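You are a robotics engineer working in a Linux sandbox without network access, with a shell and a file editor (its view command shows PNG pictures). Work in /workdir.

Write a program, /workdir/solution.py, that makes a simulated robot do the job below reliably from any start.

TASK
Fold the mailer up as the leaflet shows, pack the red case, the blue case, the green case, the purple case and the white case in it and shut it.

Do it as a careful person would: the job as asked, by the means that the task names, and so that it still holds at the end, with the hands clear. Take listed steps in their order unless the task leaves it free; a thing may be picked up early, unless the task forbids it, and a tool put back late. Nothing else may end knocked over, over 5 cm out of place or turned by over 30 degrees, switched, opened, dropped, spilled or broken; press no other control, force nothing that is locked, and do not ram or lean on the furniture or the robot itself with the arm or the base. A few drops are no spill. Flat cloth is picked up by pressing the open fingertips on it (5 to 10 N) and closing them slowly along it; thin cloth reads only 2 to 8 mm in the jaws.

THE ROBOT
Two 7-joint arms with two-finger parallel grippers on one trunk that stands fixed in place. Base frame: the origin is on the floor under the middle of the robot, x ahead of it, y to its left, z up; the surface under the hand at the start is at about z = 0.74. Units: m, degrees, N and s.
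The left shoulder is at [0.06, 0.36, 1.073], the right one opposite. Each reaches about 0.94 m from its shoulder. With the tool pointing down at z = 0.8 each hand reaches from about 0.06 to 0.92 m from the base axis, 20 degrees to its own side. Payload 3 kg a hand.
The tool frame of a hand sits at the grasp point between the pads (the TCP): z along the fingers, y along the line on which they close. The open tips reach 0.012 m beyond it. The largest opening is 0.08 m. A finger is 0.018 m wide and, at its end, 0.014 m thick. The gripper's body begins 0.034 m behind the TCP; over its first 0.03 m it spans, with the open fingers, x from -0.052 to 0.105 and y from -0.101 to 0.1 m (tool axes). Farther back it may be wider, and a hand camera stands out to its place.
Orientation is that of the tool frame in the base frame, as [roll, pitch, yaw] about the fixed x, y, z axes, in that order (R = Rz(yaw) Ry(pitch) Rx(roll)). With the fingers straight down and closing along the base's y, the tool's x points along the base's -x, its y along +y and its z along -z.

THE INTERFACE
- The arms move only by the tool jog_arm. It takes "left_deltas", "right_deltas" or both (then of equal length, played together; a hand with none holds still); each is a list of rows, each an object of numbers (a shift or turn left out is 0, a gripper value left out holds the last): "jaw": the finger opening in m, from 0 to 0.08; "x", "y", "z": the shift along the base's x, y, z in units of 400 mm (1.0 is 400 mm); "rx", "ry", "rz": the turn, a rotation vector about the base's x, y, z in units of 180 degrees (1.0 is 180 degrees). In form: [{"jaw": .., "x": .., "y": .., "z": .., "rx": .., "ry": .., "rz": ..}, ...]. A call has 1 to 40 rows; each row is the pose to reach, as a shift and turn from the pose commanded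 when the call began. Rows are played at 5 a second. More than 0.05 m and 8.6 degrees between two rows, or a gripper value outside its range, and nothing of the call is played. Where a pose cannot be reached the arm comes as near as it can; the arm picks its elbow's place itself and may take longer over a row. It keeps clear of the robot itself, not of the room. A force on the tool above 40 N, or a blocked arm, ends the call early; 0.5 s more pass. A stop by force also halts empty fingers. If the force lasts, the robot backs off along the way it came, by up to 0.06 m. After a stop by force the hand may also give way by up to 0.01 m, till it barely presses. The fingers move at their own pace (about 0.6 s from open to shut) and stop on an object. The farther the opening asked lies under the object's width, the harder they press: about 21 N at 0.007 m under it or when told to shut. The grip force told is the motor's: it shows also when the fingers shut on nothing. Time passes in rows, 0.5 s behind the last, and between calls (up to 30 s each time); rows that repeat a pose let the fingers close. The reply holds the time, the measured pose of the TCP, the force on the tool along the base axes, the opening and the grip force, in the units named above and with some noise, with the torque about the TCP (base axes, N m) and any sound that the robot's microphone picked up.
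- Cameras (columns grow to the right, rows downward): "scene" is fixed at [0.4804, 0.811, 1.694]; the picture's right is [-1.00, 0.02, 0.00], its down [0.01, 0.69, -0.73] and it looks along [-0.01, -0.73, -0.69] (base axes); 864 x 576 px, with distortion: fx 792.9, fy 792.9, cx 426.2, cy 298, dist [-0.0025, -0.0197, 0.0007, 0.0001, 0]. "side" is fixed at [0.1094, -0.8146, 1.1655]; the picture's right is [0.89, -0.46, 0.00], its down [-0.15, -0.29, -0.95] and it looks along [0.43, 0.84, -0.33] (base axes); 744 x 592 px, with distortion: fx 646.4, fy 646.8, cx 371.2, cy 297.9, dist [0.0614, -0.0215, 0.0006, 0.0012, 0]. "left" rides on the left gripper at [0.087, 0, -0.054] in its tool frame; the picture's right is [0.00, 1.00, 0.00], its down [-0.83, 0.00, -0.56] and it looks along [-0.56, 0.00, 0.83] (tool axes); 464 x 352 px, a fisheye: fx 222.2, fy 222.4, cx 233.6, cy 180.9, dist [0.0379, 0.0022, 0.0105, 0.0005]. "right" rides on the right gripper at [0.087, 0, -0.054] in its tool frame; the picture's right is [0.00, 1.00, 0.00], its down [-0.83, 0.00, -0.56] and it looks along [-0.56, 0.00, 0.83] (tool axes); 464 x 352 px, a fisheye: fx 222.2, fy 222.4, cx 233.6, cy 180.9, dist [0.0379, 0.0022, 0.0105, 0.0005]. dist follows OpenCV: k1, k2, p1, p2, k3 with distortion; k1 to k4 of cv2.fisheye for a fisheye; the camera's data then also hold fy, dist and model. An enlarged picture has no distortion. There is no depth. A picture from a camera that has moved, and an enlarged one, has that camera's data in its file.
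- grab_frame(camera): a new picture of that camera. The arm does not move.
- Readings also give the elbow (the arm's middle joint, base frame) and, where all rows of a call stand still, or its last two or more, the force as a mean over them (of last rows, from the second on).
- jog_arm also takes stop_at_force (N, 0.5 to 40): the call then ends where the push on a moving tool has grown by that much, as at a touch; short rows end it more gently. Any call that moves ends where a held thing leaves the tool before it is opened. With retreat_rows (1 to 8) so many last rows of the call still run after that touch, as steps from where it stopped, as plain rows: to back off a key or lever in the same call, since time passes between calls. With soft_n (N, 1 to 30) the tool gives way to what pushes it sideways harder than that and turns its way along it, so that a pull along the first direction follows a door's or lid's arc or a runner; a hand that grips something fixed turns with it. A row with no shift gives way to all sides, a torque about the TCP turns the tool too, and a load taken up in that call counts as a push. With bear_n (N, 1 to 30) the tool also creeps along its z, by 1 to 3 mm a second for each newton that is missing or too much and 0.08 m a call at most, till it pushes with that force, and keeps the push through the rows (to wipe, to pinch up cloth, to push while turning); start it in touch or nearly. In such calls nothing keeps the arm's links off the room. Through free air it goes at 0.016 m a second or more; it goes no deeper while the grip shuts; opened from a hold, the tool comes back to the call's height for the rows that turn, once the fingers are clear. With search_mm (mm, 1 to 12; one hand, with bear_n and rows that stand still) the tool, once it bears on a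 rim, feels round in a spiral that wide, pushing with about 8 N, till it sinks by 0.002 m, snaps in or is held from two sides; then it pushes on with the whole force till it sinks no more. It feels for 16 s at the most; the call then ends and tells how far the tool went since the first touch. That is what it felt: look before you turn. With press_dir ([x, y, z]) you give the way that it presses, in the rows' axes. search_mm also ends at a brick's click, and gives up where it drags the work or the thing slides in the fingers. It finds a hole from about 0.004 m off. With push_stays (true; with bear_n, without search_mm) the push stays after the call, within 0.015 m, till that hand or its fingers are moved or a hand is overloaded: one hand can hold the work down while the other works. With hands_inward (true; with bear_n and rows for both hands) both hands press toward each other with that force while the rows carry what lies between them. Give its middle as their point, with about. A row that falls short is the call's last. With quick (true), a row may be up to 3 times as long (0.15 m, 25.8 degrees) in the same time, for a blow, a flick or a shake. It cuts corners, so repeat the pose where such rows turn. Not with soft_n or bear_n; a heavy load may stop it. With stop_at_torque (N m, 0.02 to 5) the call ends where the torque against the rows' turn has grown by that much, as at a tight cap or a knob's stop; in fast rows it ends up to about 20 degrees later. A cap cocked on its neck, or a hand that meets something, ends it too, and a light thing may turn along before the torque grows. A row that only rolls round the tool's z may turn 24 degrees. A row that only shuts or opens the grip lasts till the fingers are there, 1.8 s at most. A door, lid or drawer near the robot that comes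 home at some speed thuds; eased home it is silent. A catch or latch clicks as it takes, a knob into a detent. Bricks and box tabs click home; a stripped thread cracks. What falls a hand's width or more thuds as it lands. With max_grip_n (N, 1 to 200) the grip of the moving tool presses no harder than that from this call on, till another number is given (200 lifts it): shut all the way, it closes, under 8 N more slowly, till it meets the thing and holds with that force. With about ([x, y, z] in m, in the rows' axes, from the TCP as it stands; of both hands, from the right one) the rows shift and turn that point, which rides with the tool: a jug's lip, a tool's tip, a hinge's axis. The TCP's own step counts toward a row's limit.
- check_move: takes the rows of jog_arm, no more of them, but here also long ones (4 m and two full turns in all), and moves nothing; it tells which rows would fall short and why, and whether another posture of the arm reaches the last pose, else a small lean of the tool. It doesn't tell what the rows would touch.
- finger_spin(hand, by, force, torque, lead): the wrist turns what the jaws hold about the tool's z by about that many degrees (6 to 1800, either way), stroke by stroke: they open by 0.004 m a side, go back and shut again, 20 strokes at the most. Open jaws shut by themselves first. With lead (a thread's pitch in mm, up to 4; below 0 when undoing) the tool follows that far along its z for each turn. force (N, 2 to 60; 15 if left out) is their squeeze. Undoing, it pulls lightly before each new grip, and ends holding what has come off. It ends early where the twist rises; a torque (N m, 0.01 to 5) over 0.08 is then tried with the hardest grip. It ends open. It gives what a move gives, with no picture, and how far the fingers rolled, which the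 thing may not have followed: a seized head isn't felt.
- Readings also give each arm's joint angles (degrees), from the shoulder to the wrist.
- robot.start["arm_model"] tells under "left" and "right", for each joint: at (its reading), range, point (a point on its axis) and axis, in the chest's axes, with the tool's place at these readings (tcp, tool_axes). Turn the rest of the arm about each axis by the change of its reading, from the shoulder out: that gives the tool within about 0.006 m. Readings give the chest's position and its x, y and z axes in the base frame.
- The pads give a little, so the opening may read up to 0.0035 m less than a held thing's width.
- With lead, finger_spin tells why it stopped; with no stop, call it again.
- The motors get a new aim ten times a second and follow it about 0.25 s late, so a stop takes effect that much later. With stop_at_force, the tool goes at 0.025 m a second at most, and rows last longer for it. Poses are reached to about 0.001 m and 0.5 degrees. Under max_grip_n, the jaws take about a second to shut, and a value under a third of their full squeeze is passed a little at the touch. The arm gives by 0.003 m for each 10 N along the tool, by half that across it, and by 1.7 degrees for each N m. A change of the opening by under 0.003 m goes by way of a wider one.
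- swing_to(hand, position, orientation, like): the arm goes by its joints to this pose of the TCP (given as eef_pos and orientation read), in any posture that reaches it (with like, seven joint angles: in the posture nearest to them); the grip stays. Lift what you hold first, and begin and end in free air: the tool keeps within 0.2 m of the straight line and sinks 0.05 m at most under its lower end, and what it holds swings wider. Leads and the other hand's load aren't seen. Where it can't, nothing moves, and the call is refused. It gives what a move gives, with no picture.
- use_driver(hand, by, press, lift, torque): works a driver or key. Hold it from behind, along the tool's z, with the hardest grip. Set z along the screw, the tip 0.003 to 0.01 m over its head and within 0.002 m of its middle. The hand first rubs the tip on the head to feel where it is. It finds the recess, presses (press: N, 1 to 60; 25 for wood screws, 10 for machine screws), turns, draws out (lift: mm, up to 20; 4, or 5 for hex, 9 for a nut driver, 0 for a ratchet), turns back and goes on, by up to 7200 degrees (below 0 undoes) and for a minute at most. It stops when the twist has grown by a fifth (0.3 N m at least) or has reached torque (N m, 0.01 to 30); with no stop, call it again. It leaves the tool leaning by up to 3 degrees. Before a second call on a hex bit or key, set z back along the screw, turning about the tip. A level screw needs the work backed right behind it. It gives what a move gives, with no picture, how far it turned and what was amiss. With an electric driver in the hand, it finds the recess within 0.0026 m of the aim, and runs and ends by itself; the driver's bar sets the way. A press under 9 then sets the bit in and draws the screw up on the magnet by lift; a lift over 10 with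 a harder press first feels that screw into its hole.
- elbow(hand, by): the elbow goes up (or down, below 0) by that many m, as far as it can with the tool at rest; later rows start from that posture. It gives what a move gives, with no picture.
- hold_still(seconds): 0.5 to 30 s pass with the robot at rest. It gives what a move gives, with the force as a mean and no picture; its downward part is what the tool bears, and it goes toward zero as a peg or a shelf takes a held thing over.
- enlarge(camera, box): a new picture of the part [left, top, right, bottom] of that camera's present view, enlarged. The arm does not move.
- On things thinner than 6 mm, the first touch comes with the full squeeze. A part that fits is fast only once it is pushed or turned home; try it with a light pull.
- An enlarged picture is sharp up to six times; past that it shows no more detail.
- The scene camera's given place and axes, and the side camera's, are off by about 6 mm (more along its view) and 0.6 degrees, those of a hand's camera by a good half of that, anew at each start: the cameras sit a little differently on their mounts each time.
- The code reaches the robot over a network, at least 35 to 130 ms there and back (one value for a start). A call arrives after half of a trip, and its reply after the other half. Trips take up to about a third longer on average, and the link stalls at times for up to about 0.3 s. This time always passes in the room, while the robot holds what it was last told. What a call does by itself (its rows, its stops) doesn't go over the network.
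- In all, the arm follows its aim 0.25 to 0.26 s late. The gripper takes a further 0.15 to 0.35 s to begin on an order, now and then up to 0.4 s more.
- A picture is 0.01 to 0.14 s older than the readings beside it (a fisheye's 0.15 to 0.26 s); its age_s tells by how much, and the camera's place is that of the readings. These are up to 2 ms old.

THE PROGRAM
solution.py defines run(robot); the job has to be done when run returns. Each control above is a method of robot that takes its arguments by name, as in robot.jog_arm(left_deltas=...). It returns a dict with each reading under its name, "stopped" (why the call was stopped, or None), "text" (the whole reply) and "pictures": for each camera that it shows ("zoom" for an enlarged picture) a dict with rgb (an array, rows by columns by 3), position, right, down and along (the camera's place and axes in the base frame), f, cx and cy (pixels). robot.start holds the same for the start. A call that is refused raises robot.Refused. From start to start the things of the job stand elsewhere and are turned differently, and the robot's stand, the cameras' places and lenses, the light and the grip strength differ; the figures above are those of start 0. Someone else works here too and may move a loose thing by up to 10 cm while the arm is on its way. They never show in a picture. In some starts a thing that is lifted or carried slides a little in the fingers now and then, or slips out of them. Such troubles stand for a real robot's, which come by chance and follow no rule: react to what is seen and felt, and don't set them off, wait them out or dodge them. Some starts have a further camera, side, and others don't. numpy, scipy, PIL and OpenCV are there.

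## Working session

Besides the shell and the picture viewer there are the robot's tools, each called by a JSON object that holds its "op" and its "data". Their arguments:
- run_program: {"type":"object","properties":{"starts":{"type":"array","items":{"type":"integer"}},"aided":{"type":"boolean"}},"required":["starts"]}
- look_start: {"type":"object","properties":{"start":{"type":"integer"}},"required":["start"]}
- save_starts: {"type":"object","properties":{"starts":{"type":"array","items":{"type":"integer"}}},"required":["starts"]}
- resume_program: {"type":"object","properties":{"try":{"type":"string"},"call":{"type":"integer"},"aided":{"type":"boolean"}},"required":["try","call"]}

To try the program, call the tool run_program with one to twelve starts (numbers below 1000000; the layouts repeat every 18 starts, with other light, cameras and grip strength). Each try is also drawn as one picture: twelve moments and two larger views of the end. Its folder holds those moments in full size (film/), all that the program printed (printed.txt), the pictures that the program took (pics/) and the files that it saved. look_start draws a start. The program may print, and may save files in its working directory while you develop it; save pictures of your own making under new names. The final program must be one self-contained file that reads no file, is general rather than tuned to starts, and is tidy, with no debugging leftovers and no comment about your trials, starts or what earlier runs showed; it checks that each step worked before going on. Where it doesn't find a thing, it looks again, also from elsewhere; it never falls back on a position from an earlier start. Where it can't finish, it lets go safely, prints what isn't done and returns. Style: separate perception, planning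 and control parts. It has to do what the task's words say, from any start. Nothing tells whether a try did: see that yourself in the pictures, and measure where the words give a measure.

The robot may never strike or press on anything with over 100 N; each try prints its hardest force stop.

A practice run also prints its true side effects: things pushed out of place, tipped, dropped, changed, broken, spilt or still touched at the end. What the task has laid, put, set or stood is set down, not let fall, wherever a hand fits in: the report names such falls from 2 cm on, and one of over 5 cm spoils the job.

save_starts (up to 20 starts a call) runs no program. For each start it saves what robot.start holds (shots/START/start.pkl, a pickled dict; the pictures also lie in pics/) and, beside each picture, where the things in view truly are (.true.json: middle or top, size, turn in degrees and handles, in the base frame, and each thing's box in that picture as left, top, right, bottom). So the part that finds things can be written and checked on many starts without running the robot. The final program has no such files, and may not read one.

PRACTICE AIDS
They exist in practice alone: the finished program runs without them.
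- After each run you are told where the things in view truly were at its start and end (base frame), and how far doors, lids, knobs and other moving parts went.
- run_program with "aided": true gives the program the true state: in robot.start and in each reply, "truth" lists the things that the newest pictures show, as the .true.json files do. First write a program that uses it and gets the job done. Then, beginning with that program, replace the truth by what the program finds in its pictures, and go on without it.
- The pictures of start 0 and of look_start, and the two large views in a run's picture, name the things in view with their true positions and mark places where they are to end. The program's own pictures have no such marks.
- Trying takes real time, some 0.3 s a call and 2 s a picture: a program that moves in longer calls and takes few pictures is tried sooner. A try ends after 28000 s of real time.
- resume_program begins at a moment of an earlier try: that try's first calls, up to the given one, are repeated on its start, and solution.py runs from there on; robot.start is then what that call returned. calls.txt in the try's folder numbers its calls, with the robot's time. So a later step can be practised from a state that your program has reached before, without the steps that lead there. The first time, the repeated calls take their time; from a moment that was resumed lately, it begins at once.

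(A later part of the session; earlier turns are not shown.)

```bash
cd /workdir; sed -n 1,420p src/d_ctrl.py
```

```text
# ======================================================================================================================
# Control
# ======================================================================================================================

class Hitch(Exception):
    """A move did not go as planned."""


@dataclass
class Pin:
    """A hand that holds the mailer down."""
    hand: str
    force: float
    frame: Frame            # of the mailer
    offset: np.ndarray      # from the hand to that frame
    renewals: int = 1


class Arms:
    """The robot's arms and hand cameras, in the table frame."""

    def __init__(self, robot):
        self.robot, self.readings = robot, robot.start
        self.aims = {hand: self.measured(hand) for hand in SHOULDER}
        self.mounts = {hand: np.zeros(6) for hand in SHOULDER}
        self.jaws = {hand: self.opening(hand) for hand in SHOULDER}     # as last ordered
        self.greys = {}
        self.clicks = 0
        self.pin = None

    def measured(self, hand):
        axes = Rotation.from_euler('xyz', self.readings[f'{hand}_orientation'], degrees=True).as_matrix()
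        return Pose(np.array(self.readings[f'{hand}_eef_pos']) * 1000 - TABLE_Z * UP, axes)

    def force(self, hand):
        return np.array(self.readings.get(f'{hand}_mean force', self.readings[f'{hand}_wrist_force']))

    def opening(self, hand):
        return self.readings[f'{hand}_opening'] * 1000

    def wait(self, seconds):
        self.readings = self.robot.hold_still(seconds=seconds)

    def view(self, hand):
        picture = self.robot.grab_frame(camera=hand)['pictures'][hand]
        view = View(hand, picture, self.opening(hand), self.mounts[hand], self.greys.get(hand))
        self.greys[hand] = view.grey
        return view

    def swing_elbow(self, hand, swivel, rise=0.0):
        """In free air, swings an elbow outward to this angle of the upper arm's joint, with the wrist the usual way round."""
        turn, pitch, before, elbow, forearm, wrist, flange = self.readings[f'{hand}_joint angles']
        twist = 0.6 * (ELBOW_UP - swivel)
        like = [turn + before - swivel, max(pitch, 0.4 * swivel), swivel, elbow, twist, abs(wrist), flange + 0.7 * (forearm - twist)]
        position = list(self.readings[f'{hand}_eef_pos'] + UP * rise / 1000)
        with suppress(self.robot.Refused):
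            self.readings = self.robot.swing_to(hand=hand, position=position, orientation=self.readings[f'{hand}_orientation'], like=like)
        self.aims[hand] = self.measured(hand)

    def twisted(self, hand):
        joints = self.readings[f'{hand}_joint angles']
        return abs(joints[2] - ELBOW_UP) > 35 or abs(joints[4]) > 90

    def raise_elbows(self):
        for hand in SHOULDER:
            if self.twisted(hand) and self.aims[hand].at[2] > TRAVEL_HEIGHT - 30:
                self.swing_elbow(hand, ELBOW_UP)

    def hold_down(self, pin):
        self.pin = pin
        self.move({pin.hand: [self.aims[pin.hand]] * 9}, bear_n=pin.force, push_stays=True, press_dir=[0, 0, -1])

    def _follow_pin(self, moved):
        """The mailer goes with the hand that holds it down, which yields a little."""
        if self.pin and self.pin.hand in moved:
            self.pin = None
        elif self.pin:
            self.pin.frame.origin[:2] = self.measured(self.pin.hand).at[:2] + self.pin.offset

    def _renew_pin(self, stopped):
        """Holds the mailer down again if a jolt made that hand let go."""
        pin = self.pin
        if not (pin and pin.renewals and f'({pin.hand} hand)' in stopped):
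            return False
        self.aims[pin.hand] = self.measured(pin.hand)
        self.hold_down(replace(pin, renewals=pin.renewals - 1))
        return True

    def _deltas(self, hand, poses):
        """Rows for jog_arm. Small changes of the opening are left out, since the jaws would open wide for them."""
        aim, jaw, rows = self.aims[hand], self.jaws[hand], []
        for pose in poses:
            turn = Rotation.from_matrix(pose.axes @ aim.axes.T).as_rotvec() / np.pi
            rows.append(dict(zip(('x', 'y', 'z', 'rx', 'ry', 'rz'), map(float, (*(pose.at - aim.at) / 400, *turn)))))
            if pose.jaw is not None and abs(pose.jaw - jaw) > JAW_STEP:
                jaw = float(np.clip(pose.jaw, 0, 80))
                rows[-1]['jaw'] = jaw / 1000
        return rows

    def _note_jaw(self, hand, played, stopped):
        """Keeps track of the ordered opening; a stop by force halts empty fingers where they are."""
        self.jaws[hand] = [self.jaws[hand], *(row['jaw'] * 1000 for row in played if 'jaw' in row)][-1]
        if stopped and self.readings[f'{hand}_grasp_force'] < 12:
            self.jaws[hand] = self.opening(hand)

    def _note_aim(self, hand, poses, reply, touched_in, options):
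        """Keeps track of the commanded pose, from which the next rows count."""
        measured = self.measured(hand)
        if touched_in:
            before, after = [self.aims[hand], *poses][touched_in - 1:touched_in + 1]
            way = (after.at - before.at) / (np.linalg.norm(after.at - before.at) + 1e-9)
            self.aims[hand] = Pose(after.at + way * (way @ (measured.at - after.at)), after.axes)
        elif reply['stopped'] or 'out of reach' in reply['text']:
            self.aims[hand] = measured
        elif 'bear_n' in options:
            self.aims[hand] = poses[-1].at_height(measured.at[2] - 0.3 * self.force(hand)[2]).opened(None)
        else:
            self.aims[hand] = poses[-1].opened(None)

    def settle(self, hand, gain):
        """In free air, moves the noted aim part of the way to the measured pose, or all the way if that is far off."""
        aim, measured = self.aims[hand], self.measured(hand)
        self.aims[hand], = interpolate(hand, aim, measured, [1 if np.linalg.norm(aim.at - measured.at) > 5 else gain])

    def move(self, paths, step=40.0, turn=8.0, carrying=False, exact=True, **options):
        """Takes the hands along their paths. Tells whether a touch that was asked for ended the move.

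        A move that need not be exact cuts across what lies a little out of reach, and ends quietly where the arm cannot follow."""
        rows, patience = rows_along(self.aims, paths, step, turn), 15
        while all(rows.values()):
            deltas = {f'{hand}_deltas': self._deltas(hand, poses[:40]) for hand, poses in rows.items()}
            try:
                self.readings = reply = self.robot.jog_arm(**deltas, **options)
            except self.robot.Refused as refusal:
                raise Hitch(f'a move was refused: {refusal}') from refusal
            text = reply['text']
            self.clicks += ''.join(re.findall(r'heard:.*', text)).count('click')
            stop = re.search(r'(?:stopped in|as the arm can:) row (\d+)', text)
            played = int(stop[1]) if stop else 40
            touched, lost = 'as much as was asked' in text, 'held thing left' in text
            for hand, poses in rows.items():
                self._note_jaw(hand, deltas[f'{hand}_deltas'][:played], reply['stopped'] and not lost)
                self._note_aim(hand, poses[:40], reply, touched and min(played, len(poses)), options)
            self._follow_pin(() if 'bear_n' in options else paths)
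            if touched:
                return True
            if reply['stopped'] and (carrying or not lost) and not self._renew_pin(reply['stopped']):
                raise Hitch(reply['stopped'])
            for distance, angle in re.findall(r'short by ([\d.]+) m and ([\d.]+)', text):
                patience -= 1
                if not patience or float(angle) > 3 or float(distance) > (0.005 if exact or 'stretched' not in text else 0.05):
                    if exact:
                        raise Hitch('a pose was out of reach')
                    return False
            rows = rows_along(self.aims, {hand: poses[played:] for hand, poses in rows.items()}, step, turn)
        return False

    def way_for(self, hand, poses):
        """Where the other hand has to go, if it is idle, to let this one pass through the poses."""
        other = other_hand(hand)
        idle, side = self.aims[other], np.sign(SHOULDER[other][1])
        points = np.concatenate([np.linspace(a.at, b.at, 6) for a, b in zip([self.aims[hand], *poses], poses)])
        gap = 245 + 60 * max(abs(pose.axes[1, 1]) for pose in (*poses, idle))
        ahead = points[:, 0] - idle.at[0]
        needed = (side * points[:, 1] + np.sqrt(np.clip(gap ** 2 - 0.3 * ahead ** 2, 0, None))).max()
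        if idle.at[2] < 75 or side * idle.at[1] > needed - 10:
            return {}
        return {other: Pose(vec(min(idle.at[0], 720), side * needed, 200), tool(90 * side))}

    def arrived(self, hand, goal):
        return np.linalg.norm(self.measured(hand).at - goal.at) < 12 and angle_between(self.measured(hand), goal) < 5

    def travel(self, goals):
        """Takes the empty hands to poses in free air. An arm that falls short in an awkward posture is straightened out."""
        if len(goals) == 1:
            (hand, goal), = goals.items()
            goals = {**self.way_for(hand, [goal]), **goals}
        self._cross(goals)
        if stuck := [hand for hand, goal in goals.items()
                     if not self.arrived(hand, goal) and self.twisted(hand) and self.aims[hand].at[2] > 70]:
            for hand in stuck:
                self.swing_elbow(hand, ELBOW_UP, max(0, TRAVEL_HEIGHT - self.aims[hand].at[2]))
            self._cross(goals)
        if any(goal.jaw is not None and abs(self.opening(hand) - goal.jaw) > 5 for hand, goal in goals.items()):
            self.wait(1)
        for hand, goal in goals.items():
            if not self.arrived(hand, goal):
                raise Hitch('a pose was out of reach')
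            self.settle(hand, 0.25)

    def _cross(self, goals):
        """Up, across and down; one hand after the other where they might meet."""
        starts = {hand: self.aims[hand] for hand in goals}
        rises = {hand: max(0, TRAVEL_HEIGHT - start.at[2]) for hand, start in starts.items()}
        turns = [list(goals)]
        if len(goals) == 2:
            left, right = (np.linspace(starts[hand].at[:2], goals[hand].at[:2], 10) for hand in ('left', 'right'))
            gaps = np.linalg.norm(left - right, axis=1)
            if gaps[0] < 250:
                rises = dict.fromkeys(goals, max(rises.values()))
            if gaps.min() < min(240, gaps[0] - 20, gaps[-1] - 20):
                left_first = np.linalg.norm(left[-1] - right[0]) > np.linalg.norm(right[-1] - left[0])
                turns = [[hand] for hand in sorted(goals, reverse=not left_first)]
        for hands in turns:
            self.move({hand: [starts[hand].shifted(z=rises[hand]), goals[hand].at_height(max(goals[hand].at[2], TRAVEL_HEIGHT)),
                              goals[hand], goals[hand]] for hand in hands}, exact=False, max_grip_n=200)


class Hand:
    """One hand, working in a frame."""

    def __init__(self, arms, name, frame=Frame()):
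        self.arms, self.name, self.frame = arms, name, frame

    @property
    def aim(self):
        return self.frame.from_table(self.arms.aims[self.name])

    @property
    def measured(self):
        return self.frame.from_table(self.arms.measured(self.name))

    @property
    def force(self):
        return self.frame.turn.T @ self.arms.force(self.name)

    @property
    def opening(self):
        return self.arms.opening(self.name)

    def path(self, poses):
        return {self.name: [self.frame.to_table(pose) for pose in poses]}

    def go(self, *poses, **options):
        return self.arms.move(self.path(poses), **options)

    def travel(self, pose):
        self.arms.travel({self.name: self.frame.to_table(pose)})

    def grip(self, jaw, **options):
        self.go(*[self.aim.opened(jaw)] * 3, **options)

    def offset(self, pose):
        """The aim that gets the hand to a pose against a springy load, going by how far the arm gave way so far."""
        return pose.shifted(*np.clip(self.aim.at - self.measured.at, -5, 5))

    def steer(self, *poses):
        self.go(*map(self.offset, poses))

    def descend(self, pose):
        """Comes down to a pose, feeling for anything in the way."""
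        if self.go(pose, step=5, stop_at_force=5):
            raise Hitch('something was in the way of the fingers')
        if np.linalg.norm(self.force) < 2:
            self.arms.settle(self.name, 0.4)

    def lower(self, pose):
        self.travel(pose.at_height(max(pose.at[2] + 20, 58)))
        self.descend(pose)

    def feel_for(self, pose):
        """From just above, finds a surface that should stop the hand at this pose."""
        if not self.go(pose.shifted(z=-5), step=0.8, stop_at_force=2):
            raise Hitch('the fingers found nothing to stand on')

    def touch(self, pose):
        self.lower(pose.shifted(z=4.5))
        self.feel_for(pose)

    def hold_down(self, force):
        """Presses on the mailer till the hand is moved again."""
        self.arms.hold_down(Pin(self.name, force, self.frame, self.frame.origin[:2] - self.arms.measured(self.name).at[:2]))

    def pin(self, pose, force):
        self.travel(pose.at_height(TRAVEL_HEIGHT))
        self.arms.swing_elbow(self.name, ELBOW_OUT)
        self.touch(pose)
        self.hold_down(force)

    def pin_card(self, y, force, jaw=56):
        """The hand leans outward, away from the working one."""
        self.pin(fingertip((-72, y, CARD), tool(180, 8), (FINGER_WIDTH / 2, 0), jaw), force)


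def pry_up(hand, hinge, y, length):
    """Presses on the free edge of a flat panel and lifts it by friction. Returns how far off its place the edge was."""
    hand.touch(blade((hinge + length + 5, y, 0.2)))
    pressing, advance = hand.aim.shifted(z=0.3), 8
    for _ in range(6):
        pressing = pressing.shifted(x=-advance)
        hand.go(*[pressing] * 3, step=1.2)
        if hand.force[0] > 11:
            break
        advance = min((13 - hand.force[0]) / 2.5, 4)
    else:
        raise Hitch('the finger did not meet the edge of the card')
    preload = hand.measured.at[0] - pressing.at[0]
    offset = hand.measured.at[0] - FINGER_WIDTH / 2 - hinge - length
    arc = [(length - preload * (1 - angle / 125)) * heading(angle) for angle in (*range(1, 10), *np.arange(10, 51, 2.5))]
    hand.go(*[pressing.shifted(x=out + preload - length, z=up) for out, up in arc])
    hand.go(blade((hinge + length + 5 + offset, y, arc[-1][1] - 4)), step=8)
    return offset


def fold_panel(hand, hinge, y, length, angle, top, dwell):
    """Folds a panel that now stands at `angle` inward to `top` and holds it there, since the card springs back."""
    def holding(fold, gap):
        out, up = folding_tip(fold, length)
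        return blade((hinge + out + gap, y, up))

    if angle < 14:
        hinge += pry_up(hand, hinge, y, length)
        hand.go(holding(15, 4.5).shifted(z=5), holding(15, 4.5).shifted(z=0.5), step=5)
    else:
        hand.lower(holding(15, 8).shifted(z=2))
    hand.go(*[holding(fold, -1.5) for fold in (*range(20, 101, 5), 100, 100)])
    if hand.force[0] < 1.2:
        hand.go(holding(60, 10))
        raise Hitch('the finger slipped over the edge of the card')
    hand.go(*[holding(fold, -1.5) for fold in steps(100, top, 5)])
    hand.arms.wait(dwell)
    hand.go(*[holding(fold, 2) for fold in steps(top, 70, 10)], holding(70, 8).shifted(z=25))


def fold_ear(hand, end):
    beside = ear_push(0, end).shifted(x=17)
    hand.lower(beside.shifted(y=-55 * end))
    hand.go(beside, step=12)
    hand.go(*[ear_push(angle, end) for angle in np.linspace(0, 158, 22)])
    hand.arms.wait(4)
    hand.go(*[ear_push(angle, end) for angle in steps(158, 70, 16)], ear_push(70, end).shifted(z=50))


def right_side(hand):
    """Pushes a side, which gives way when its ears are folded, upright again."""
    hand.lower(blade((116, 0, 26)))
    hand.go(blade((94, 0, 26)), step=2, stop_at_force=3)
    hand.go(blade((108, 0, 26)), blade((108, 0, 50)))


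def slide_mailer(arms, mailer, slide):
    hand = Hand(arms, slide.hand, Frame(mailer.pose))
    hand.lower(slide.grip.opened(26))
    hand.grip(0, max_grip_n=15)
    try:
        if hand.opening < 0.8:
            raise Hitch('the fingers missed the side wall')
        arms.move({slide.hand: [Frame(pose).to_table(slide.grip) for pose in slide.poses]}, carrying=True)
    finally:
        hand.grip(26)


def raise_creased_front(hand, wall):
    """Stands up a front whose inner wall is already bent, and comes astride it."""
    hand.lower(front_wall_push(wall).shifted(y=-12))
    hand.go(*[front_wall_push(fold) for fold in steps(wall, 86, 2)])
    hand.go(*[front_wall_push(86, jaw) for jaw in (*range(72, 23, -8), 20, 20, 20)])
    hand.go(*[astride_front(34, roll, True) for roll in (35, 30, 25, 20, 15)])


def raise_front(hand, wall, top, inner):
    """Stands the overhanging front up from these folds and brings it over the ears, with a finger on either side of the wall."""
    start = front_push(wall, top, inner)
    hand.lower(start.shifted(y=-12))
    if wall < 10:
        if not hand.go(start.shifted(y=6), step=0.8, stop_at_force=2):
            raise Hitch('the finger did not meet the front edge')
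        shift, wall = hand.measured.at[1] - start.at[1] - 0.5, 36
        hand.go(*[front_push(fold, top + min(fold, 7), inner + min(fold, 5), np.interp(fold, (0, 6, 36), (4, 7, 0))).shifted(y=shift)
                  for fold in (*np.arange(0, 6, 0.8), *range(6, wall + 1, 2))])
    hand.go(*[front_push(fold, top + 8, inner + 5) for fold in steps(wall, 88, 3)])
    hand.arms.wait(5)
    for folds in np.array_split(steps(top + 8, 86, 3), 4):
        hand.go(*[front_push(90, fold, inner + 6) for fold in folds])
    hand.go(*[astride_front(37, 17)] * 3, step=3)


def press_inner_wall(hand, creased):
    """Slides down astride the front wall, which turns the inner wall down to the floor; eases off where it catches on the way."""
    for _ in range(5):
        for z in 32, 28, 24, 20, 14, 8, 5:
            hand.go(*[astride_front(z, np.interp(z, (28, 33), (0, 8)), creased)] * 3, step=2, max_grip_n=200)
            if hand.force[2] > 14:
                break
        if z < 10:
            return
        hand.go(*[astride_front(37, 17, creased)] * 3, step=3)
    raise Hitch('the inner wall would not go down')


def squeeze_front(hand, creased):
    """Brings the inner wall up against the front wall; its tabs scrape over the floor."""
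    for jaw in (14,) if creased else (26, 22, 18, 14):
        hand.go(*[near_pad((LEAD_X, -57.5, hand.aim.at[2] - TIP), 0, jaw)] * 3)
    for pull, lift in (0, 0), (2, 0), (0, 1), (4, 1), (0, 0), (6, 2):
        hand.go(*[Pose(vec(LEAD_X, -52.5 - pull, 17.5 + lift), tool(0), 0)] * 6, step=2)
        if hand.opening < 11:
            break
    if not 7 < hand.opening < 14:
        raise Hitch('the inner wall did not come up against the front wall')


def latch_front(hand, latched):
    """Eases the grip and slides down the squeezed walls till their tabs click into the floor."""
    wall = Pose(vec(LEAD_X, -52.5, 17.5), tool(0))
    for grip, z in (14, 15), (14, 13), (11, 12), (11, 11), (8, 10), (8, 9), (6, 9), (14, 7):
        hand.go(*[wall.at_height(z)] * 3, step=1, max_grip_n=grip)
        if latched() or hand.force[2] > 26:
            break
    hand.go(wall, step=3)
    hand.grip(24, max_grip_n=200)
    hand.go(*[Pose(vec(LEAD_X, -28, 22), tool(0), 80)] * 3, step=8)


def press_tabs(hand):
    """Presses on the top of the standing front wall, over each of its tabs."""
    for x in 53, -53:
        top = fingertip((x, -53, WALL_HEIGHT), tool(0), (0, 0), 0)
```

```bash
cd /workdir; cat dev/debug.py; cat dev/x_stray.py; cat dev/x_at.py; cat dev/ed.py; ls runs | tail -8
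```

```text
# ---------------- development wrapper ----------------
import pickle, sys, base64, time, traceback
np.set_printoptions(precision=1, suppress=True, linewidth=220)
LOG=open('log.txt','w')
def log(*a): print(*a,file=LOG); LOG.flush()
TN={'front wall':'front wall','wall top':'wall top','inner wall':'inner wall','back wall':'back wall','lid':'lid','flap':'lid flap'}
for _s,_w in ((1,'right'),(-1,'left')):
    TN.update({f'side{_s:+}':_w+' side',f'front ear{_s:+}':_w+' front ear',f'back ear{_s:+}':_w+' back ear',f'wing{_s:+}':_w+' lid wing'})
def short(n): return ''.join(w[0] for w in n.replace('+1','').replace('-1','').split())+('+' if '+' in n else '-' if '-' in n else '')
class Spy:
    def __init__(s,robot,n=0):
        s.r=robot; s.Refused=robot.Refused; s.n=n; s.T={}; s.now={}; s.job=None; s.last={}; s.t=0
        s.start=robot.start
        if 'left_eef_pos' not in s.start: s.start=robot.hold_still(seconds=.5); s.n+=1
        s.take(s.start)
    def take(s,r):
        s.now={t['name']:t for t in r.get('truth') or []}; s.T.update(s.now); s.t=r.get('time',s.t)
    def truth(s):
        m=s.T.get('mailer')
        if not m: return None
        return Mailer(vec(*np.array(m['centre'][:2])*1000,m['yaw']),{k:s.T['mailer '+v]['now'] for k,v in TN.items() if 'mailer '+v in s.T})
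    def __getattr__(s,name):
        def call(**kw):
            r=getattr(s.r,name)(**kw); s.n+=1; s.take(r)
            if 'time' not in r: return r
            f=sys._getframe(1); names=[]; fr=None
            while f:
                c=f.f_code.co_name; o=f.f_locals.get('self')
                if isinstance(o,Hand) and fr is None: fr=o.frame
                if c not in ('move','go','run','attempt','call','<lambda>','action') and f.f_code.co_filename==Job.look.__code__.co_filename: names.append(c)
                f=f.f_back
            fr=fr or (Frame(s.job.mailer.pose) if s.job and s.job.mailer else Frame())
            o=f"{s.n} {s.t:.0f}s {'<'.join(names[:2])}"
            for h in SHOULDER:
                if h+'_deltas' in kw or np.linalg.norm(r[h+'_wrist_force'])>2.5:
                    p=fr.turn.T@(np.array(r[h+'_eef_pos'])*1000-TABLE_Z*UP-fr.origin); F=fr.turn.T@np.array(r.get(h+'_mean force',r[h+'_wrist_force']))
                    o+=f" |{h[0]} {p[0]:.0f},{p[1]:.1f},{p[2]:.1f} F{F[0]:.0f},{F[1]:.0f},{F[2]:.0f} j{r[h+'_opening']*1000:.1f}/{r[h+'_grasp_force']:.0f}" if h+'_deltas' in kw else f" |{h[0]} y{p[1]:.1f} F{np.linalg.norm(F):.0f}"
            if 'move_case' in names or 'drag_case' in names:
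                h=[h for h in SHOULDER if h+'_deltas' in kw][0]; tcp=np.array(r[h+'_eef_pos'])*1000; R=Rotation.from_euler('xyz',r[h+'_orientation'],degrees=True).as_matrix()
                cs=[t for n_,t in s.T.items() if n_.endswith(' case')]
                if cs:
                    t=min(cs,key=lambda t:np.linalg.norm(np.array(t['centre'])*1000-tcp)); o+=f" {t['name'][0]}{((np.array(t['centre'])*1000-tcp)@R).round().astype(int)} t{t.get('tilt')}"
            if name=='swing_to' or 'other arm' in r['text']: o+=' J'+str([np.round(r[h+'_joint angles']).astype(int).tolist() for h in SHOULDER])
            m=s.truth()
            if m:
                ch={k:v for k,v in m.folds.items() if abs(v-s.last.get(k,0))>=2}; s.last.update(ch)
                o+=' | '+' '.join(f'{short(k)}={v:.0f}' for k,v in ch.items())
                if 'pose' not in s.last or np.abs(wrap(m.pose-s.last['pose'])).max()>1.5 or abs(s.T['mailer']['tilt']-s.last['tilt'])>1.5:
                    s.last['pose']=m.pose; s.last['tilt']=s.T['mailer']['tilt']; q=fr.turn.T@(vec(*m.pose[:2],0)-fr.origin); o+=f" M{q[0]:.1f},{q[1]:.1f},{m.pose[2]:.0f} t{s.last['tilt']}"
            extra=[l.replace('out of reach, approached as far as the arm can','OOR').replace('the force on the tool passed its limit','passed its').replace('(the readings are from after the stop); the commanded pose is now the measured one','')[:130] for l in r['text'].split('\n') if l.strip() and not l.startswith(('left_','right_','time:','chest','left joints','right joints','stops so far'))]
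            extra=[re.sub(r'stopped in row (\d+) .*held thing left.*',r'LEFT\1',l) for l in extra]; extra=['touch' if 'as much as was asked' in l else l for l in extra]
            log(o,*extra); return r
        return call
    def snap(s,name,cam='side',at=(0,0,30),size=300):
        try: c=s.r.grab_frame(camera=cam)['pictures'][cam]
        except s.Refused: cam='scene'; c=s.r.grab_frame(camera=cam)['pictures'][cam]
        m=s.truth() or s.job.mailer; d=vec(*placed(at[:2],m.pose),at[2]+TABLE_Z)/1000-c['position']; z=d@c['along']
        u=c['cx']+c['f']*(d@c['right'])/z; v=c['cy']+c['f']*(d@c['down'])/z
        H,W=c['rgb'].shape[:2]; w=c['f']*size/2000/z; hh=w*H/W; u=np.clip(u,w,W-w); v=np.clip(v,hh,H-hh)
        im=np.ascontiguousarray(s.r.enlarge(camera=cam,box=[int(u-w),int(v-hh),int(u+w),int(v+hh)])['pictures']['zoom']['rgb'][...,::-1]); s.n+=2
        cv2.putText(im,name,(5,22),0,0.7,(0,255,255),2); cv2.imwrite(f's_{s.n:03d}.png',im)
TRUE_FOLDS=False; SPY=None; VIEWS=[]
_view=Arms.view
def view(self,hand):
    v=_view(self,hand); VIEWS.append(dict(n=SPY.n,hand=hand,pic={k:x for k,x in v.picture.items()},opening=self.opening(hand),mount=v.mount,grey=v.grey,T=dict(SPY.T),guess=SPY.job.mailer and (SPY.job.mailer.pose,SPY.job.mailer.folds))); return v
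Arms.view=view
_refit=refit_mailer
def refit_mailer(views,guess,unsure,turn):
    t=time.process_time(); f=_refit(views,guess,unsure,turn); m=SPY.truth(); o=f'  FIT {len(views)}v matched {f.matched:.2f} cpu {time.process_time()-t:.1f}'
    if m: o+=f' err {wrap(f.mailer.pose-m.pose)} '+' '.join(f"{short(k)}={v:.0f}/{m.folds.get(k,-99):.0f}" for k,v in f.mailer.folds.items() if k in unsure or abs(v-m.folds.get(k,0))>6)
    else: o+=f' {f.mailer.pose} '+' '.join(f"{short(k)}={f.mailer.folds[k]:.0f}" for k in unsure)
    if m and TRUE_FOLDS: f.mailer.folds.update({k:max(0,m.folds[k]) for k in f.mailer.folds if k in m.folds}); f.matched=max(f.matched,.61)
    log(o); return f
_find=find_cases
def find_cases(views,names,centre,reach,*a,**k):
    F=_find(views,names,centre,reach,*a,**k); o=''
    for n in names:
        t=SPY.T.get(n+' case'); c=F.get(n)
        if c is None:
            if len(views)!=2: o+=f' {n}:none'
        elif t:
            e=np.linalg.norm(c.pose[:2]-np.array(t['centre'][:2])*1000); a_=wrap(c.pose[2]-t['yaw'],90)
            if e>3 or abs(a_)>4 or len(views)==1: o+=f' {n}:{c.pose[:2].round()} m{c.merit:.2f} e{e:.1f} a{a_:.0f}'
    if o: log('  CASES',o)
    return F
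_fb=fit_block
def fit_block(views,mailer,name,places):
    b=_fb(views,mailer,name,places); t=SPY.T.get(name+' case')
    log('  BLOCK',name,b and f'{b.pose.round()} h{b.height:.0f} tilt {b.tilt:.0f} m{b.merit:.2f}',*([f"true tilt {t['tilt']} z{t['centre'][2]*1000-740:.0f} err {(vec(*b.pose[:2],b.height+740)-np.array(t['centre'])*1000).round()} at {SPY.job.mailer.local(np.array(t['centre'])*1000).round()}"] if t and b else []))
    return b
_print=print
def print(*a,**k):
    _print(*a,**k)
    if 'file' not in k: _print('  PRINT',*a,file=LOG)
def state(job):
    plain=lambda o:{k:v for k,v in vars(o).items()}
    t=job.table
    return dict(mailer=job.mailer and plain(job.mailer),cases={n:plain(c) for n,c in job.cases.items()},packed=dict(job.packed),
        table=t and (np.packbits(t.free),t.edge),mounts=job.arms.mounts,greys=job.arms.greys,n=SPY.n,
        rest={k:v for k,v in vars(job).items() if k not in ('arms','mailer','cases','packed','table')})
def restore(job,S):
    job.mailer=Mailer(**S['mailer']); job.cases={n:Case(**c) for n,c in S['cases'].items()}; job.packed=S['packed']
    g=Grid((200,-600),(1100,600),3.0); job.table=Table(g,np.unpackbits(S['table'][0])[:g.shape[0]*g.shape[1]].reshape(g.shape).astype(bool),S['table'][1])
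    job.arms.mounts=S['mounts']; job.arms.greys=S['greys']; vars(job).update(S['rest'])
def run(robot):
    global SPY
    import zlib
    S=STATE and pickle.loads(zlib.decompress(base64.b64decode(STATE)))
    SPY=Spy(robot,S['n'] if S else 0); SPY.job=job=Job(SPY); states={}
    if S: restore(job,S)
    try:
        for k,(name,stage) in list(enumerate(job.stages()))[FIRST:LAST+1]:
            states[k]=state(job); log(f'#### {k} {name} (call {SPY.n}, {SPY.t:.0f} s)'); stage()
            if k==0: log('  mailer',job.mailer.pose,'edge',job.table.edge,'station',job.station,'lead',lead_side(job.station))
        states[LAST+1]=state(job); log('#### END',SPY.n,f'{SPY.t:.0f} s')
    except (Unfinished,Hitch) as e:
        log('#### FAILED',e); print('FAILED',e); job.let_go()
    except Exception:
        log('#### CRASH',traceback.format_exc()); raise
    finally:
        pickle.dump(states,open('states.pkl','wb')); pickle.dump(VIEWS,open('views.pkl','wb'))
        m=SPY.truth()
        if m: log('  TRUE clicks',job.arms.clicks,' '.join(f'{short(k)}={v:.0f}' for k,v in m.folds.items()),'|',' '.join(f"{n[0]}{Frame(m.pose).from_table(Pose(np.array(SPY.T[n+' case']['centre'])*1000-740*UP,np.eye(3))).at.round()}t{SPY.T[n+' case']['tilt']}" for n in CASES if n+' case' in SPY.T))

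def strayed(pose,station): return True
_gts=Job.go_to_station; _K=[0]
def _go(self):
    if _K[0]: self.station=self.station+(0,(26 if _K[0]%2 else -26),0)
    _K[0]+=1; log('  PRINT slide',_K[0]); _gts(self); log('  PRINT off',self.mailer.pose-self.station)
Job.go_to_station=_go
_lf=latch_front; _L=[0]
def latch_front(hand,latched):
    _L[0]+=1
    if _L[0]>1: return _lf(hand,latched)
    hand.grip(24,max_grip_n=200); hand.go(*[Pose(vec(LEAD_X, -28, 22), tool(0), 80)] * 3, step=8)

_restore=restore
def restore(job,S):
    global FIRST
    _restore(job,S); FIRST=AT
    f={f'side{s:+}':91 for s in (1,-1)}; f.update({f'{e} ear{s:+}':90 for s in (1,-1) for e in ('front','back')})
    if AT>4 or UNSURE: f.update({'front wall': 90, 'wall top': 82, 'inner wall': 97})
    if AT>5: f.update({'wing+1':94,'wing-1':94})
    job.mailer=job.mailer.moved(job.station,f); job.look(*UNSURE)
B,C,D,J,A='src/b_see.py','src/c_plan.py','src/d_ctrl.py','src/e_job.py','src/a_geom.py'
def sub(f,a,b):
    s=open(f).read(); assert s.count(a)==1,(f,s.count(a),a); open(f,'w').write(s.replace(a,b))
def between(f,a,b,new):
    """replace from a up to (not including) b"""
    s=open(f).read(); assert s.count(a)==1,(f,s.count(a),a); i=s.index(a); j=s.index(b,i+1) if b else len(s); open(f,'w').write(s[:i]+new+s[j:])
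110_start134
110_start135
111_start133
112_start133
113_start133
114_start110
114_start133
114_start64
```

```bash
cd /workdir; sed -n 416,584p src/d_ctrl.py; grep -n "press_tabs\|latch_front\|squeeze_front\|FIT\|####\|PRINT" runs/114_start110/log.txt | sed -n 1,70p | cut -c1-220
```

```text
def press_tabs(hand):
    """Presses on the top of the standing front wall, over each of its tabs."""
    for x in 53, -53:
        top = fingertip((x, -53, WALL_HEIGHT), tool(0), (0, 0), 0)
        hand.lower(top.shifted(z=7))
        hand.go(top.shifted(z=-6), step=0.8, stop_at_force=12)
        hand.go(top.shifted(z=20))


def hold_front_wall(hand, tilt):
    """Takes the mailer by its front wall and tips it forward, which lifts the lid's end off the table."""
    wall = Pose(vec(-55, -53, 27), tool(180))
    hand.lower(wall.opened(30))
    hand.grip(0, max_grip_n=200)
    if not 6 < hand.opening < 13:
        hand.grip(30)
        raise Hitch('the fingers missed the front wall')
    tip_mailer(hand, tilt)


def tip_mailer(hand, tilt):
    foot = vec(-55, -58, 0)
    hand.go(Pose(foot + rot('x', tilt) @ (0, 5, 27), rot('x', tilt) @ tool(180)), turn=1.5)


def crease_flap(hand):
    """Pinches the flap up against a finger that stands on the lid."""
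    preload, top = vec(-11.4, 0), 111
    hand.lower(flap_pinch((FLAP_LENGTH + 7, -8), 0, -14))
    hand.go(flap_pinch((FLAP_LENGTH + 7, -8), 0, -10))
    hand.go(*[flap_pinch((FLAP_LENGTH, -8), 12, -10)] * 5, max_grip_n=15)
    hand.go(*[flap_pinch(preload + (FLAP_LENGTH - k, 9.5 * k - 8), None, 10 * k - 10) for k in steps(0, 1, 0.2)])
    hand.go(*[flap_pinch(preload + (FLAP_LENGTH - 1, 1.5), None, 8, 1.2)] * 2, step=2)
    path, jaw = [], 100
    for angle in range(21, top + 1, 3):
        pose = flap_pinch(preload + flap_tip(angle), np.interp(angle, (20, 45, 80), (6, 4, 1.5)), 8, 1.2)
        if pose.jaw < jaw - JAW_STEP or angle == top:
            jaw = pose.jaw
        path.append(pose.opened(jaw))
    hand.go(*path)
    hand.arms.wait(2)
    clear = preload + (0.9 * FLAP_LENGTH, 0.6 * FLAP_LENGTH)
    hand.go(*[flap_pinch(preload + flap_tip(90), 0, 8, 1.2)] * 2, *[flap_pinch(clear, 0, 8, 1.2)] * 2)
    hand.go(flap_pinch(clear, None, -2), flap_pinch(clear, None, -60), step=15)


def raise_back_wall(lead, helper):
    """Lifts the lid by its nose till the back wall's fold is set; the helper holds the tipped mailer."""
    lead.lower(far_pad((LEAD_X, 212, 3), -10, 80))
    lead.go(far_pad((LEAD_X, 199, 3), -10, 80), *map(nose_lift, (4, 6, 8, 11, 14)), step=15)
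    tip_mailer(helper, 0)
    lead.go(*map(nose_lift, (*steps(14, 66, 4), *steps(66, 20, 6))), far_pad((LEAD_X, 205, 130), 0, 80))


def stop_front(hand, setback):
    """Pushes the mailer back by the front wall. It is pressed against these fingers from now on, which keeps it square."""
    hand.lower(front_stop(-12))
    hand.go(*[front_stop(2 + setback)] * 3, step=3)
    hand.frame.origin += hand.frame.turn @ (0, hand.measured.at[1] - front_stop(0).at[1], 0)


def swing_lid_over(hand, wall, lid):
    """Stands the back wall up from these folds and brings the lid down till its flap hangs over the front wall."""
    hand.lower(lid_swing(wall - 5, lid).shifted(y=12))
    bent = min(lid + 12, 85 - TUCK_GAPE)
    hand.go(lid_swing(wall - 5, lid), lid_swing(wall, lid), lid_swing(wall + 3, lid + 5),
            *[lid_swing(angle, bent) for angle in steps(wall + 4, 90, 3)])
    hand.go(*map(lid_press, steps(90 - bent, TUCK_GAPE, 3)), lid_press(TUCK_GAPE))


def tuck_flap(back, front):
    """One hand bends the flap under while the other lowers the lid. Tells whether the flap went in behind the front wall.

    The fingers slide up the flap all the time, which wedges the lid under the other hand so that the mailer cannot back away."""
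    back.steer(*[lid_press(TUCK_GAPE)] * 3)
    front.go(front.aim.shifted(y=-20), *[flap_push(TUCK_GAPE, 45, 24).shifted(y=-15)] * 2, step=15)
    front.arms.settle(front.name, 0.5)
    front.go(*[flap_push(TUCK_GAPE, flap, np.interp(flap, (65, 110), (24, 19))) for flap in (*steps(45, 110, 4), 110)])
    for gape, flap, distance in (21, 114, 18), (18, 112, 16), (15, 110, 14), (12, 104, 12), (9, 96, 8):
        goals = {back: lid_press(gape), front: flap_push(gape, flap, distance)}
        back.arms.move({name: path for hand, goal in goals.items() for name, path in hand.path([hand.offset(goal)] * 4).items()})
        if back.force[2] > 18:
            return False
    return True


def press_home(hand):
    """Presses down a lid whose flap is in, and gives its fold time to set."""
    for gape in 6, 2, -2:
        hand.steer(*[lid_press(gape)] * 4)
        if hand.force[2] > 22:
            break
    hand.arms.wait(5)


def shut_lid(back, front, wall, lid, setback):
    """The hand leaves along the lid's arc, so that a lid that springs open does not shove the mailer."""
    stop_front(front, setback)
    swing_lid_over(back, wall, lid)
    try:
        tucked = tuck_flap(back, front)
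    finally:
        front.go(front.aim.shifted(y=-10, z=2), from_front((-85, 45), 45), step=15)
    if tucked:
        press_home(back)
    back.go(*map(lid_press, steps(10, 80, 7)), lid_swing(50, 35).shifted(y=15), exact=False)
    if not tucked:
        raise Hitch('the flap would not go in')


def press_lid(hand):
    """Presses home a lid that has come up a little."""
    home = Pose(vec(20, -32, 38 + TIP), tool(0), 0)
    hand.lower(home.shifted(z=45))
    hand.go(home, step=2, stop_at_force=8)


def lower_case(hand, pose):
    """Lowers a held case, which should stand at this pose of the hand, till it bears on something."""
    if not hand.go(pose.shifted(z=5), step=5, stop_at_force=3):
        hand.go(pose.shifted(z=-6), step=1, stop_at_force=2)


def drag_case(hand, top, shift):
    """Presses the shut fingertips on a case and slides it along."""
    hand.lower(top.shifted(z=8))
    if not hand.go(top.shifted(z=-6), step=0.8, stop_at_force=1.5):
        raise Hitch('the fingers did not meet the case')
    start = hand.aim
    hand.go(*[start] * 3, start.shifted(*shift), step=2.5, bear_n=3, press_dir=[0, 0, -1])
    hand.go(hand.aim.shifted(z=30), step=10)


def release_case(hand):
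    hand.grip(hand.opening + 8)
    hand.go(hand.aim.shifted(z=20), *[hand.aim.at_height(85)] * 2, step=20)


def move_case(hand, start, way, goal):
    """Takes a case from one pose of the hand to another, low over the table. If that fails, it is put back."""
    def holding():
        return -2.5 < hand.opening - CASE_HEIGHT < 1.2 or -3.5 < hand.opening - CASE_WIDTH < 1.7

    jaw = hand.opening
    if hand.go(start.shifted(z=22), start, step=5, stop_at_force=5):
        raise Hitch('something was in the way of the fingers')
    hand.grip(0, max_grip_n=200)
    if not holding():
        hand.grip(jaw)
        raise Hitch('the fingers did not close on the case alone')
    try:
        hand.go(start.shifted(z=LIFT), step=15, carrying=True, exact=False)
        hand.go(*way, *[goal.shifted(z=LIFT)] * 2, step=25, carrying=True, exact=False)
        if not holding():
            raise Hitch('the case slipped out of the fingers')
        if not hand.arms.arrived(hand.name, goal.shifted(z=LIFT)):
            raise Hitch('a pose was out of reach')
        lower_case(hand, goal)
        if hand.aim.at[2] > goal.at[2] + 12:
            raise Hitch('something was in the way of the case')
    except Hitch:
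        if holding():
            with suppress(Hitch):
                hand.go(hand.aim.at_height(goal.at[2] + LIFT), *way[::-1], start.shifted(z=LIFT), step=25, exact=False)
            lower_case(hand, hand.aim.at_height(start.at[2]))
        raise
    finally:
        release_case(hand)
1:#### 0 finding the mailer and the cases (call 0, 0 s)
6:#### 1 folding up the sides (call 9, 9 s)
29:  FIT 2v matched 0.96 cpu 0.7 err [ 0.4 -0.7 -0.2] s+=96/93 fe+=-38/-37 be+=-37/-37
51:  FIT 2v matched 0.98 cpu 0.8 err [ 0.8 -0.2  0. ] s-=96/94 fe-=-40/-39 be-=-40/-39
52:#### 2 bringing the mailer to the edge of the table (call 56, 138 s)
53:  PRINT slide 1
61:  FIT 2v matched 0.93 cpu 0.1 err [ 0.4 -0.2 -0.2] 
62:  PRINT off [ 0.4  1.8 -0.2]
63:#### 3 folding in the ears (call 65, 157 s)
64:  PRINT slide 2
65:  PRINT off [  0.4 -24.2  -0.2]
91:  FIT 2v matched 0.94 cpu 0.6 err [ 0.3 -0.2 -0.1] fe+=84/82 be+=97/97
92:  PRINT slide 3
93:  PRINT off [5.3 2.8 2.9]
119:  FIT 2v matched 0.94 cpu 0.5 err [ 1.  -0.9  0.1] fe-=82/81 be-=96/95
120:  PRINT slide 4
128:  FIT 2v matched 0.92 cpu 0.1 err [ 0.7 -0.1  0.2] 
129:  PRINT off [-0.3  1.9  0.2]
149:  FIT 2v matched 0.94 cpu 0.5 err [0.5 0.1 0.2] fe-=92/90 be-=92/95
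151:#### 4 folding and latching the front wall (call 149, 348 s)
152:  PRINT slide 5
160:  FIT 2v matched 0.95 cpu 0.1 err [ 0.3 -0.7  0.2] 
161:  PRINT off [-0.7  1.3  0.2]
187:184 432s squeeze_front<fold_front |l y84.9 F13 |r 61,-44.5,18.3 F-1,2,1 j27.0/2 | iw=54 LEFT3
188:185 433s squeeze_front<fold_front |l y85.2 F13 |r 62,-45.4,18.0 F-1,2,2 j24.6/10 | fw=89 iw=58
189:186 434s squeeze_front<fold_front |l y85.2 F13 |r 61,-46.6,18.7 F-1,3,2 j23.0/17 | wt=94 iw=64
190:187 436s squeeze_front<fold_front |l y85.3 F13 |r 61,-48.6,18.6 F-2,4,3 j19.3/18 | wt=82 iw=82
191:188 438s squeeze_front<fold_front |l y85.7 F13 |r 62,-52.5,19.1 F-1,1,8 j9.2/22 | wt=72 iw=108
193:190 442s grip<latch_front |r 62,-53.2,19.0 F-0,-0,0 j24.0/0 | 
194:191 443s latch_front<fold_front |r 62,-27.9,20.5 F-0,1,-0 j80.1/0 | 
198:  FIT 2v matched 0.97 cpu 0.9 err [ 0.5 -0.2 -0.2] fw=89/90 wt=80/70 iw=97/107
201:199 462s press_tabs<fold_front |r 53,-52.1,54.4 F0,-0,1 j0.0/20 |  touch
202:200 463s press_tabs<fold_front |r 52,-52.6,70.8 F-1,-1,0 j0.0/20 | 
205:203 471s press_tabs<fold_front |r -53,-52.5,54.4 F-0,0,1 j0.0/20 |  touch
206:204 472s press_tabs<fold_front |r -53,-53.2,70.5 F0,-0,-0 j0.0/20 | iw=106
208:  FIT 2v matched 0.99 cpu 0.9 err [ 0.4 -0.3 -0.2] fw=89/89 wt=80/71 iw=97/106
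209:#### 5 folding the wings (call 207, 475 s)
210:  PRINT slide 6
218:  FIT 2v matched 0.98 cpu 0.1 err [ 0.1 -0.4  0.1] wt=80/71 iw=97/106
219:  PRINT off [0.1 0.6 0.1]
242:  FIT 2v matched 0.79 cpu 0.7 err [-0.2 -1.2  0.3] wt=80/71 iw=97/62 w+=101/96
244:  PRINT slide 7
252:  FIT 2v matched 0.79 cpu 0.2 err [ 0.1 -0.2  0.4] fw=87/53 wt=80/57 iw=97/62
253:  PRINT off [1.1 1.8 0.4]
275:  FIT 2v matched 0.80 cpu 0.7 err [ 0.4 -0.4  0.1] fw=86/53 wt=80/57 iw=97/62 w-=99/95
276:#### 6 folding the flap and the back wall (call 272, 635 s)
277:  PRINT slide 8
278:  PRINT off [  2.4 -24.4   0.1]
281:  PRINT Looking again: something was in the way of the fingers
283:  FIT 2v matched 0.80 cpu 0.7 err [ 0.3 -0.4  0.1] fw=86/51 wt=80/61 iw=97/61 w+=102/96 f=3/0
284:  PRINT slide 9
285:  PRINT off [2.3 1.6 0.1]
288:  PRINT Looking again: something was in the way of the fingers
290:  FIT 2v matched 0.83 cpu 0.3 err [-0.  -0.4  0.3] fw=86/48 wt=80/63 iw=97/61 w+=103/96 f=2/0
291:  PRINT slide 10
292:  PRINT off [  3.  -24.4   0.3]
295:  PRINT Looking again: something was in the way of the fingers
297:  FIT 2v matched 0.82 cpu 0.3 err [-0.3 -0.4 -0.6] fw=86/46 wt=80/62 iw=97/63 w+=102/96 f=4/0
298:  PRINT slide 11
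299:  PRINT off [3.7 1.6 0.4]
302:  PRINT Looking again: something was in the way of the fingers
304:  FIT 2v matched 0.81 cpu 0.3 err [-0.4 -0.6 -0.6] fw=86/43 wt=80/62 iw=97/65 w+=102/96 f=3/0
305:#### FAILED it did not work in 4 tries
306:  PRINT FAILED it did not work in 4 tries
```

```bash
cd /workdir; grep -l press_tabs runs/*/log.txt | tail -30; for d in runs/109_* runs/110_*; do echo $d $(grep -c click $d/calls.txt); done; head -5 runs/110_start135/calls.txt; grep -n "def front_wall_push" -A14 src/c_plan.py; grep -n "def astride_front" -A14 src/c_plan.py; grep -n "def near_pad" -A10 src/c_plan.py
```

```text
runs/098_start70/log.txt
runs/108_start64/log.txt
runs/112_start133/log.txt
runs/114_start110/log.txt
runs/114_start133/log.txt
runs/114_start64/log.txt
runs/109_start118 0
runs/109_start119 0
runs/109_start120 0
runs/109_start121 0
runs/109_start122 0
runs/109_start123 0
runs/109_start124 0
runs/109_start125 0
runs/109_start126 0
runs/109_start127 0
runs/109_start128 0
runs/109_start129 0
runs/110_start130 0
runs/110_start131 0
runs/110_start132 0
runs/110_start133 0
runs/110_start134 0
runs/110_start135 0
1 1.8 s jog_arm
2 1.9 s grab_frame
3 2.0 s grab_frame
4 4.5 s jog_arm
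5 4.5 s grab_frame
147:def front_wall_push(wall, jaw=80.0):
148-    """The near pad against the front wall; the far finger stays high over an inner wall that is already bent."""
149-    y, z = (-56.5, CARD / 2) + 36.8 * heading(180 - wall) + CARD / 2 * heading(270 - wall)
150-    return near_pad((LEAD_X, y + 2, z - 6), 40, jaw)
151-
152-
153-def astride_front(z, roll, creased=False):
154-    """One finger outside the front wall and the other on the inner wall, nearer to its hinge if that is already soft."""
155-    return near_pad((LEAD_X, np.interp(z, (20, 32), (-57, -59.5)), z), roll, 20 if creased else np.interp(z, (14, 28), (30, 34)))
156-
157-
158-FLAP_HINGE, FLAP_LENGTH, FLAP_STAND = 197.3, 28.2, 40.0
159-
160-
161-def flap_pinch(point, squeeze=None, sink=0.0, give=0.0):
153:def astride_front(z, roll, creased=False):
154-    """One finger outside the front wall and the other on the inner wall, nearer to its hinge if that is already soft."""
155-    return near_pad((LEAD_X, np.interp(z, (20, 32), (-57, -59.5)), z), roll, 20 if creased else np.interp(z, (14, 28), (30, 34)))
156-
157-
158-FLAP_HINGE, FLAP_LENGTH, FLAP_STAND = 197.3, 28.2, 40.0
159-
160-
161-def flap_pinch(point, squeeze=None, sink=0.0, give=0.0):
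162-    """The near finger stands on the lid while the far pad is at a point (out from the flap's hinge, up)."""
163-    out, up = point
164-    raised = 13 if up > CARD else 0
165-    span = vec(out + FLAP_STAND + raised, up - CARD)
166-    jaw = np.linalg.norm(span) - raised
167-    pose = far_pad((40, FLAP_HINGE + out, up - sink), bearing(span), jaw)
73:def near_pad(point, roll, jaw):
74-    return fingertip(point, tool(0, 0, roll), (0, jaw / 2), jaw)
75-
76-
77-def interpolate(hand, start, end, shares):
78-    """Poses between two others; the hand turns the way round that its wrist allows."""
79-    azimuths = [AZIMUTH[hand] + wrap(bearing(pose.axes[:, 0]) - AZIMUTH[hand]) for pose in (start, end)]
80-    first, last = (rot('z', -azimuth) @ pose.axes for azimuth, pose in zip(azimuths, (start, end)))
81-    tilt = Rotation.from_matrix(first.T @ last).as_rotvec()
82-    return [Pose(start.at + (end.at - start.at) * share,
83-                 rot('z', np.interp(share, (0, 1), azimuths)) @ first @ Rotation.from_rotvec(tilt * share).as_matrix(), end.jaw)
```

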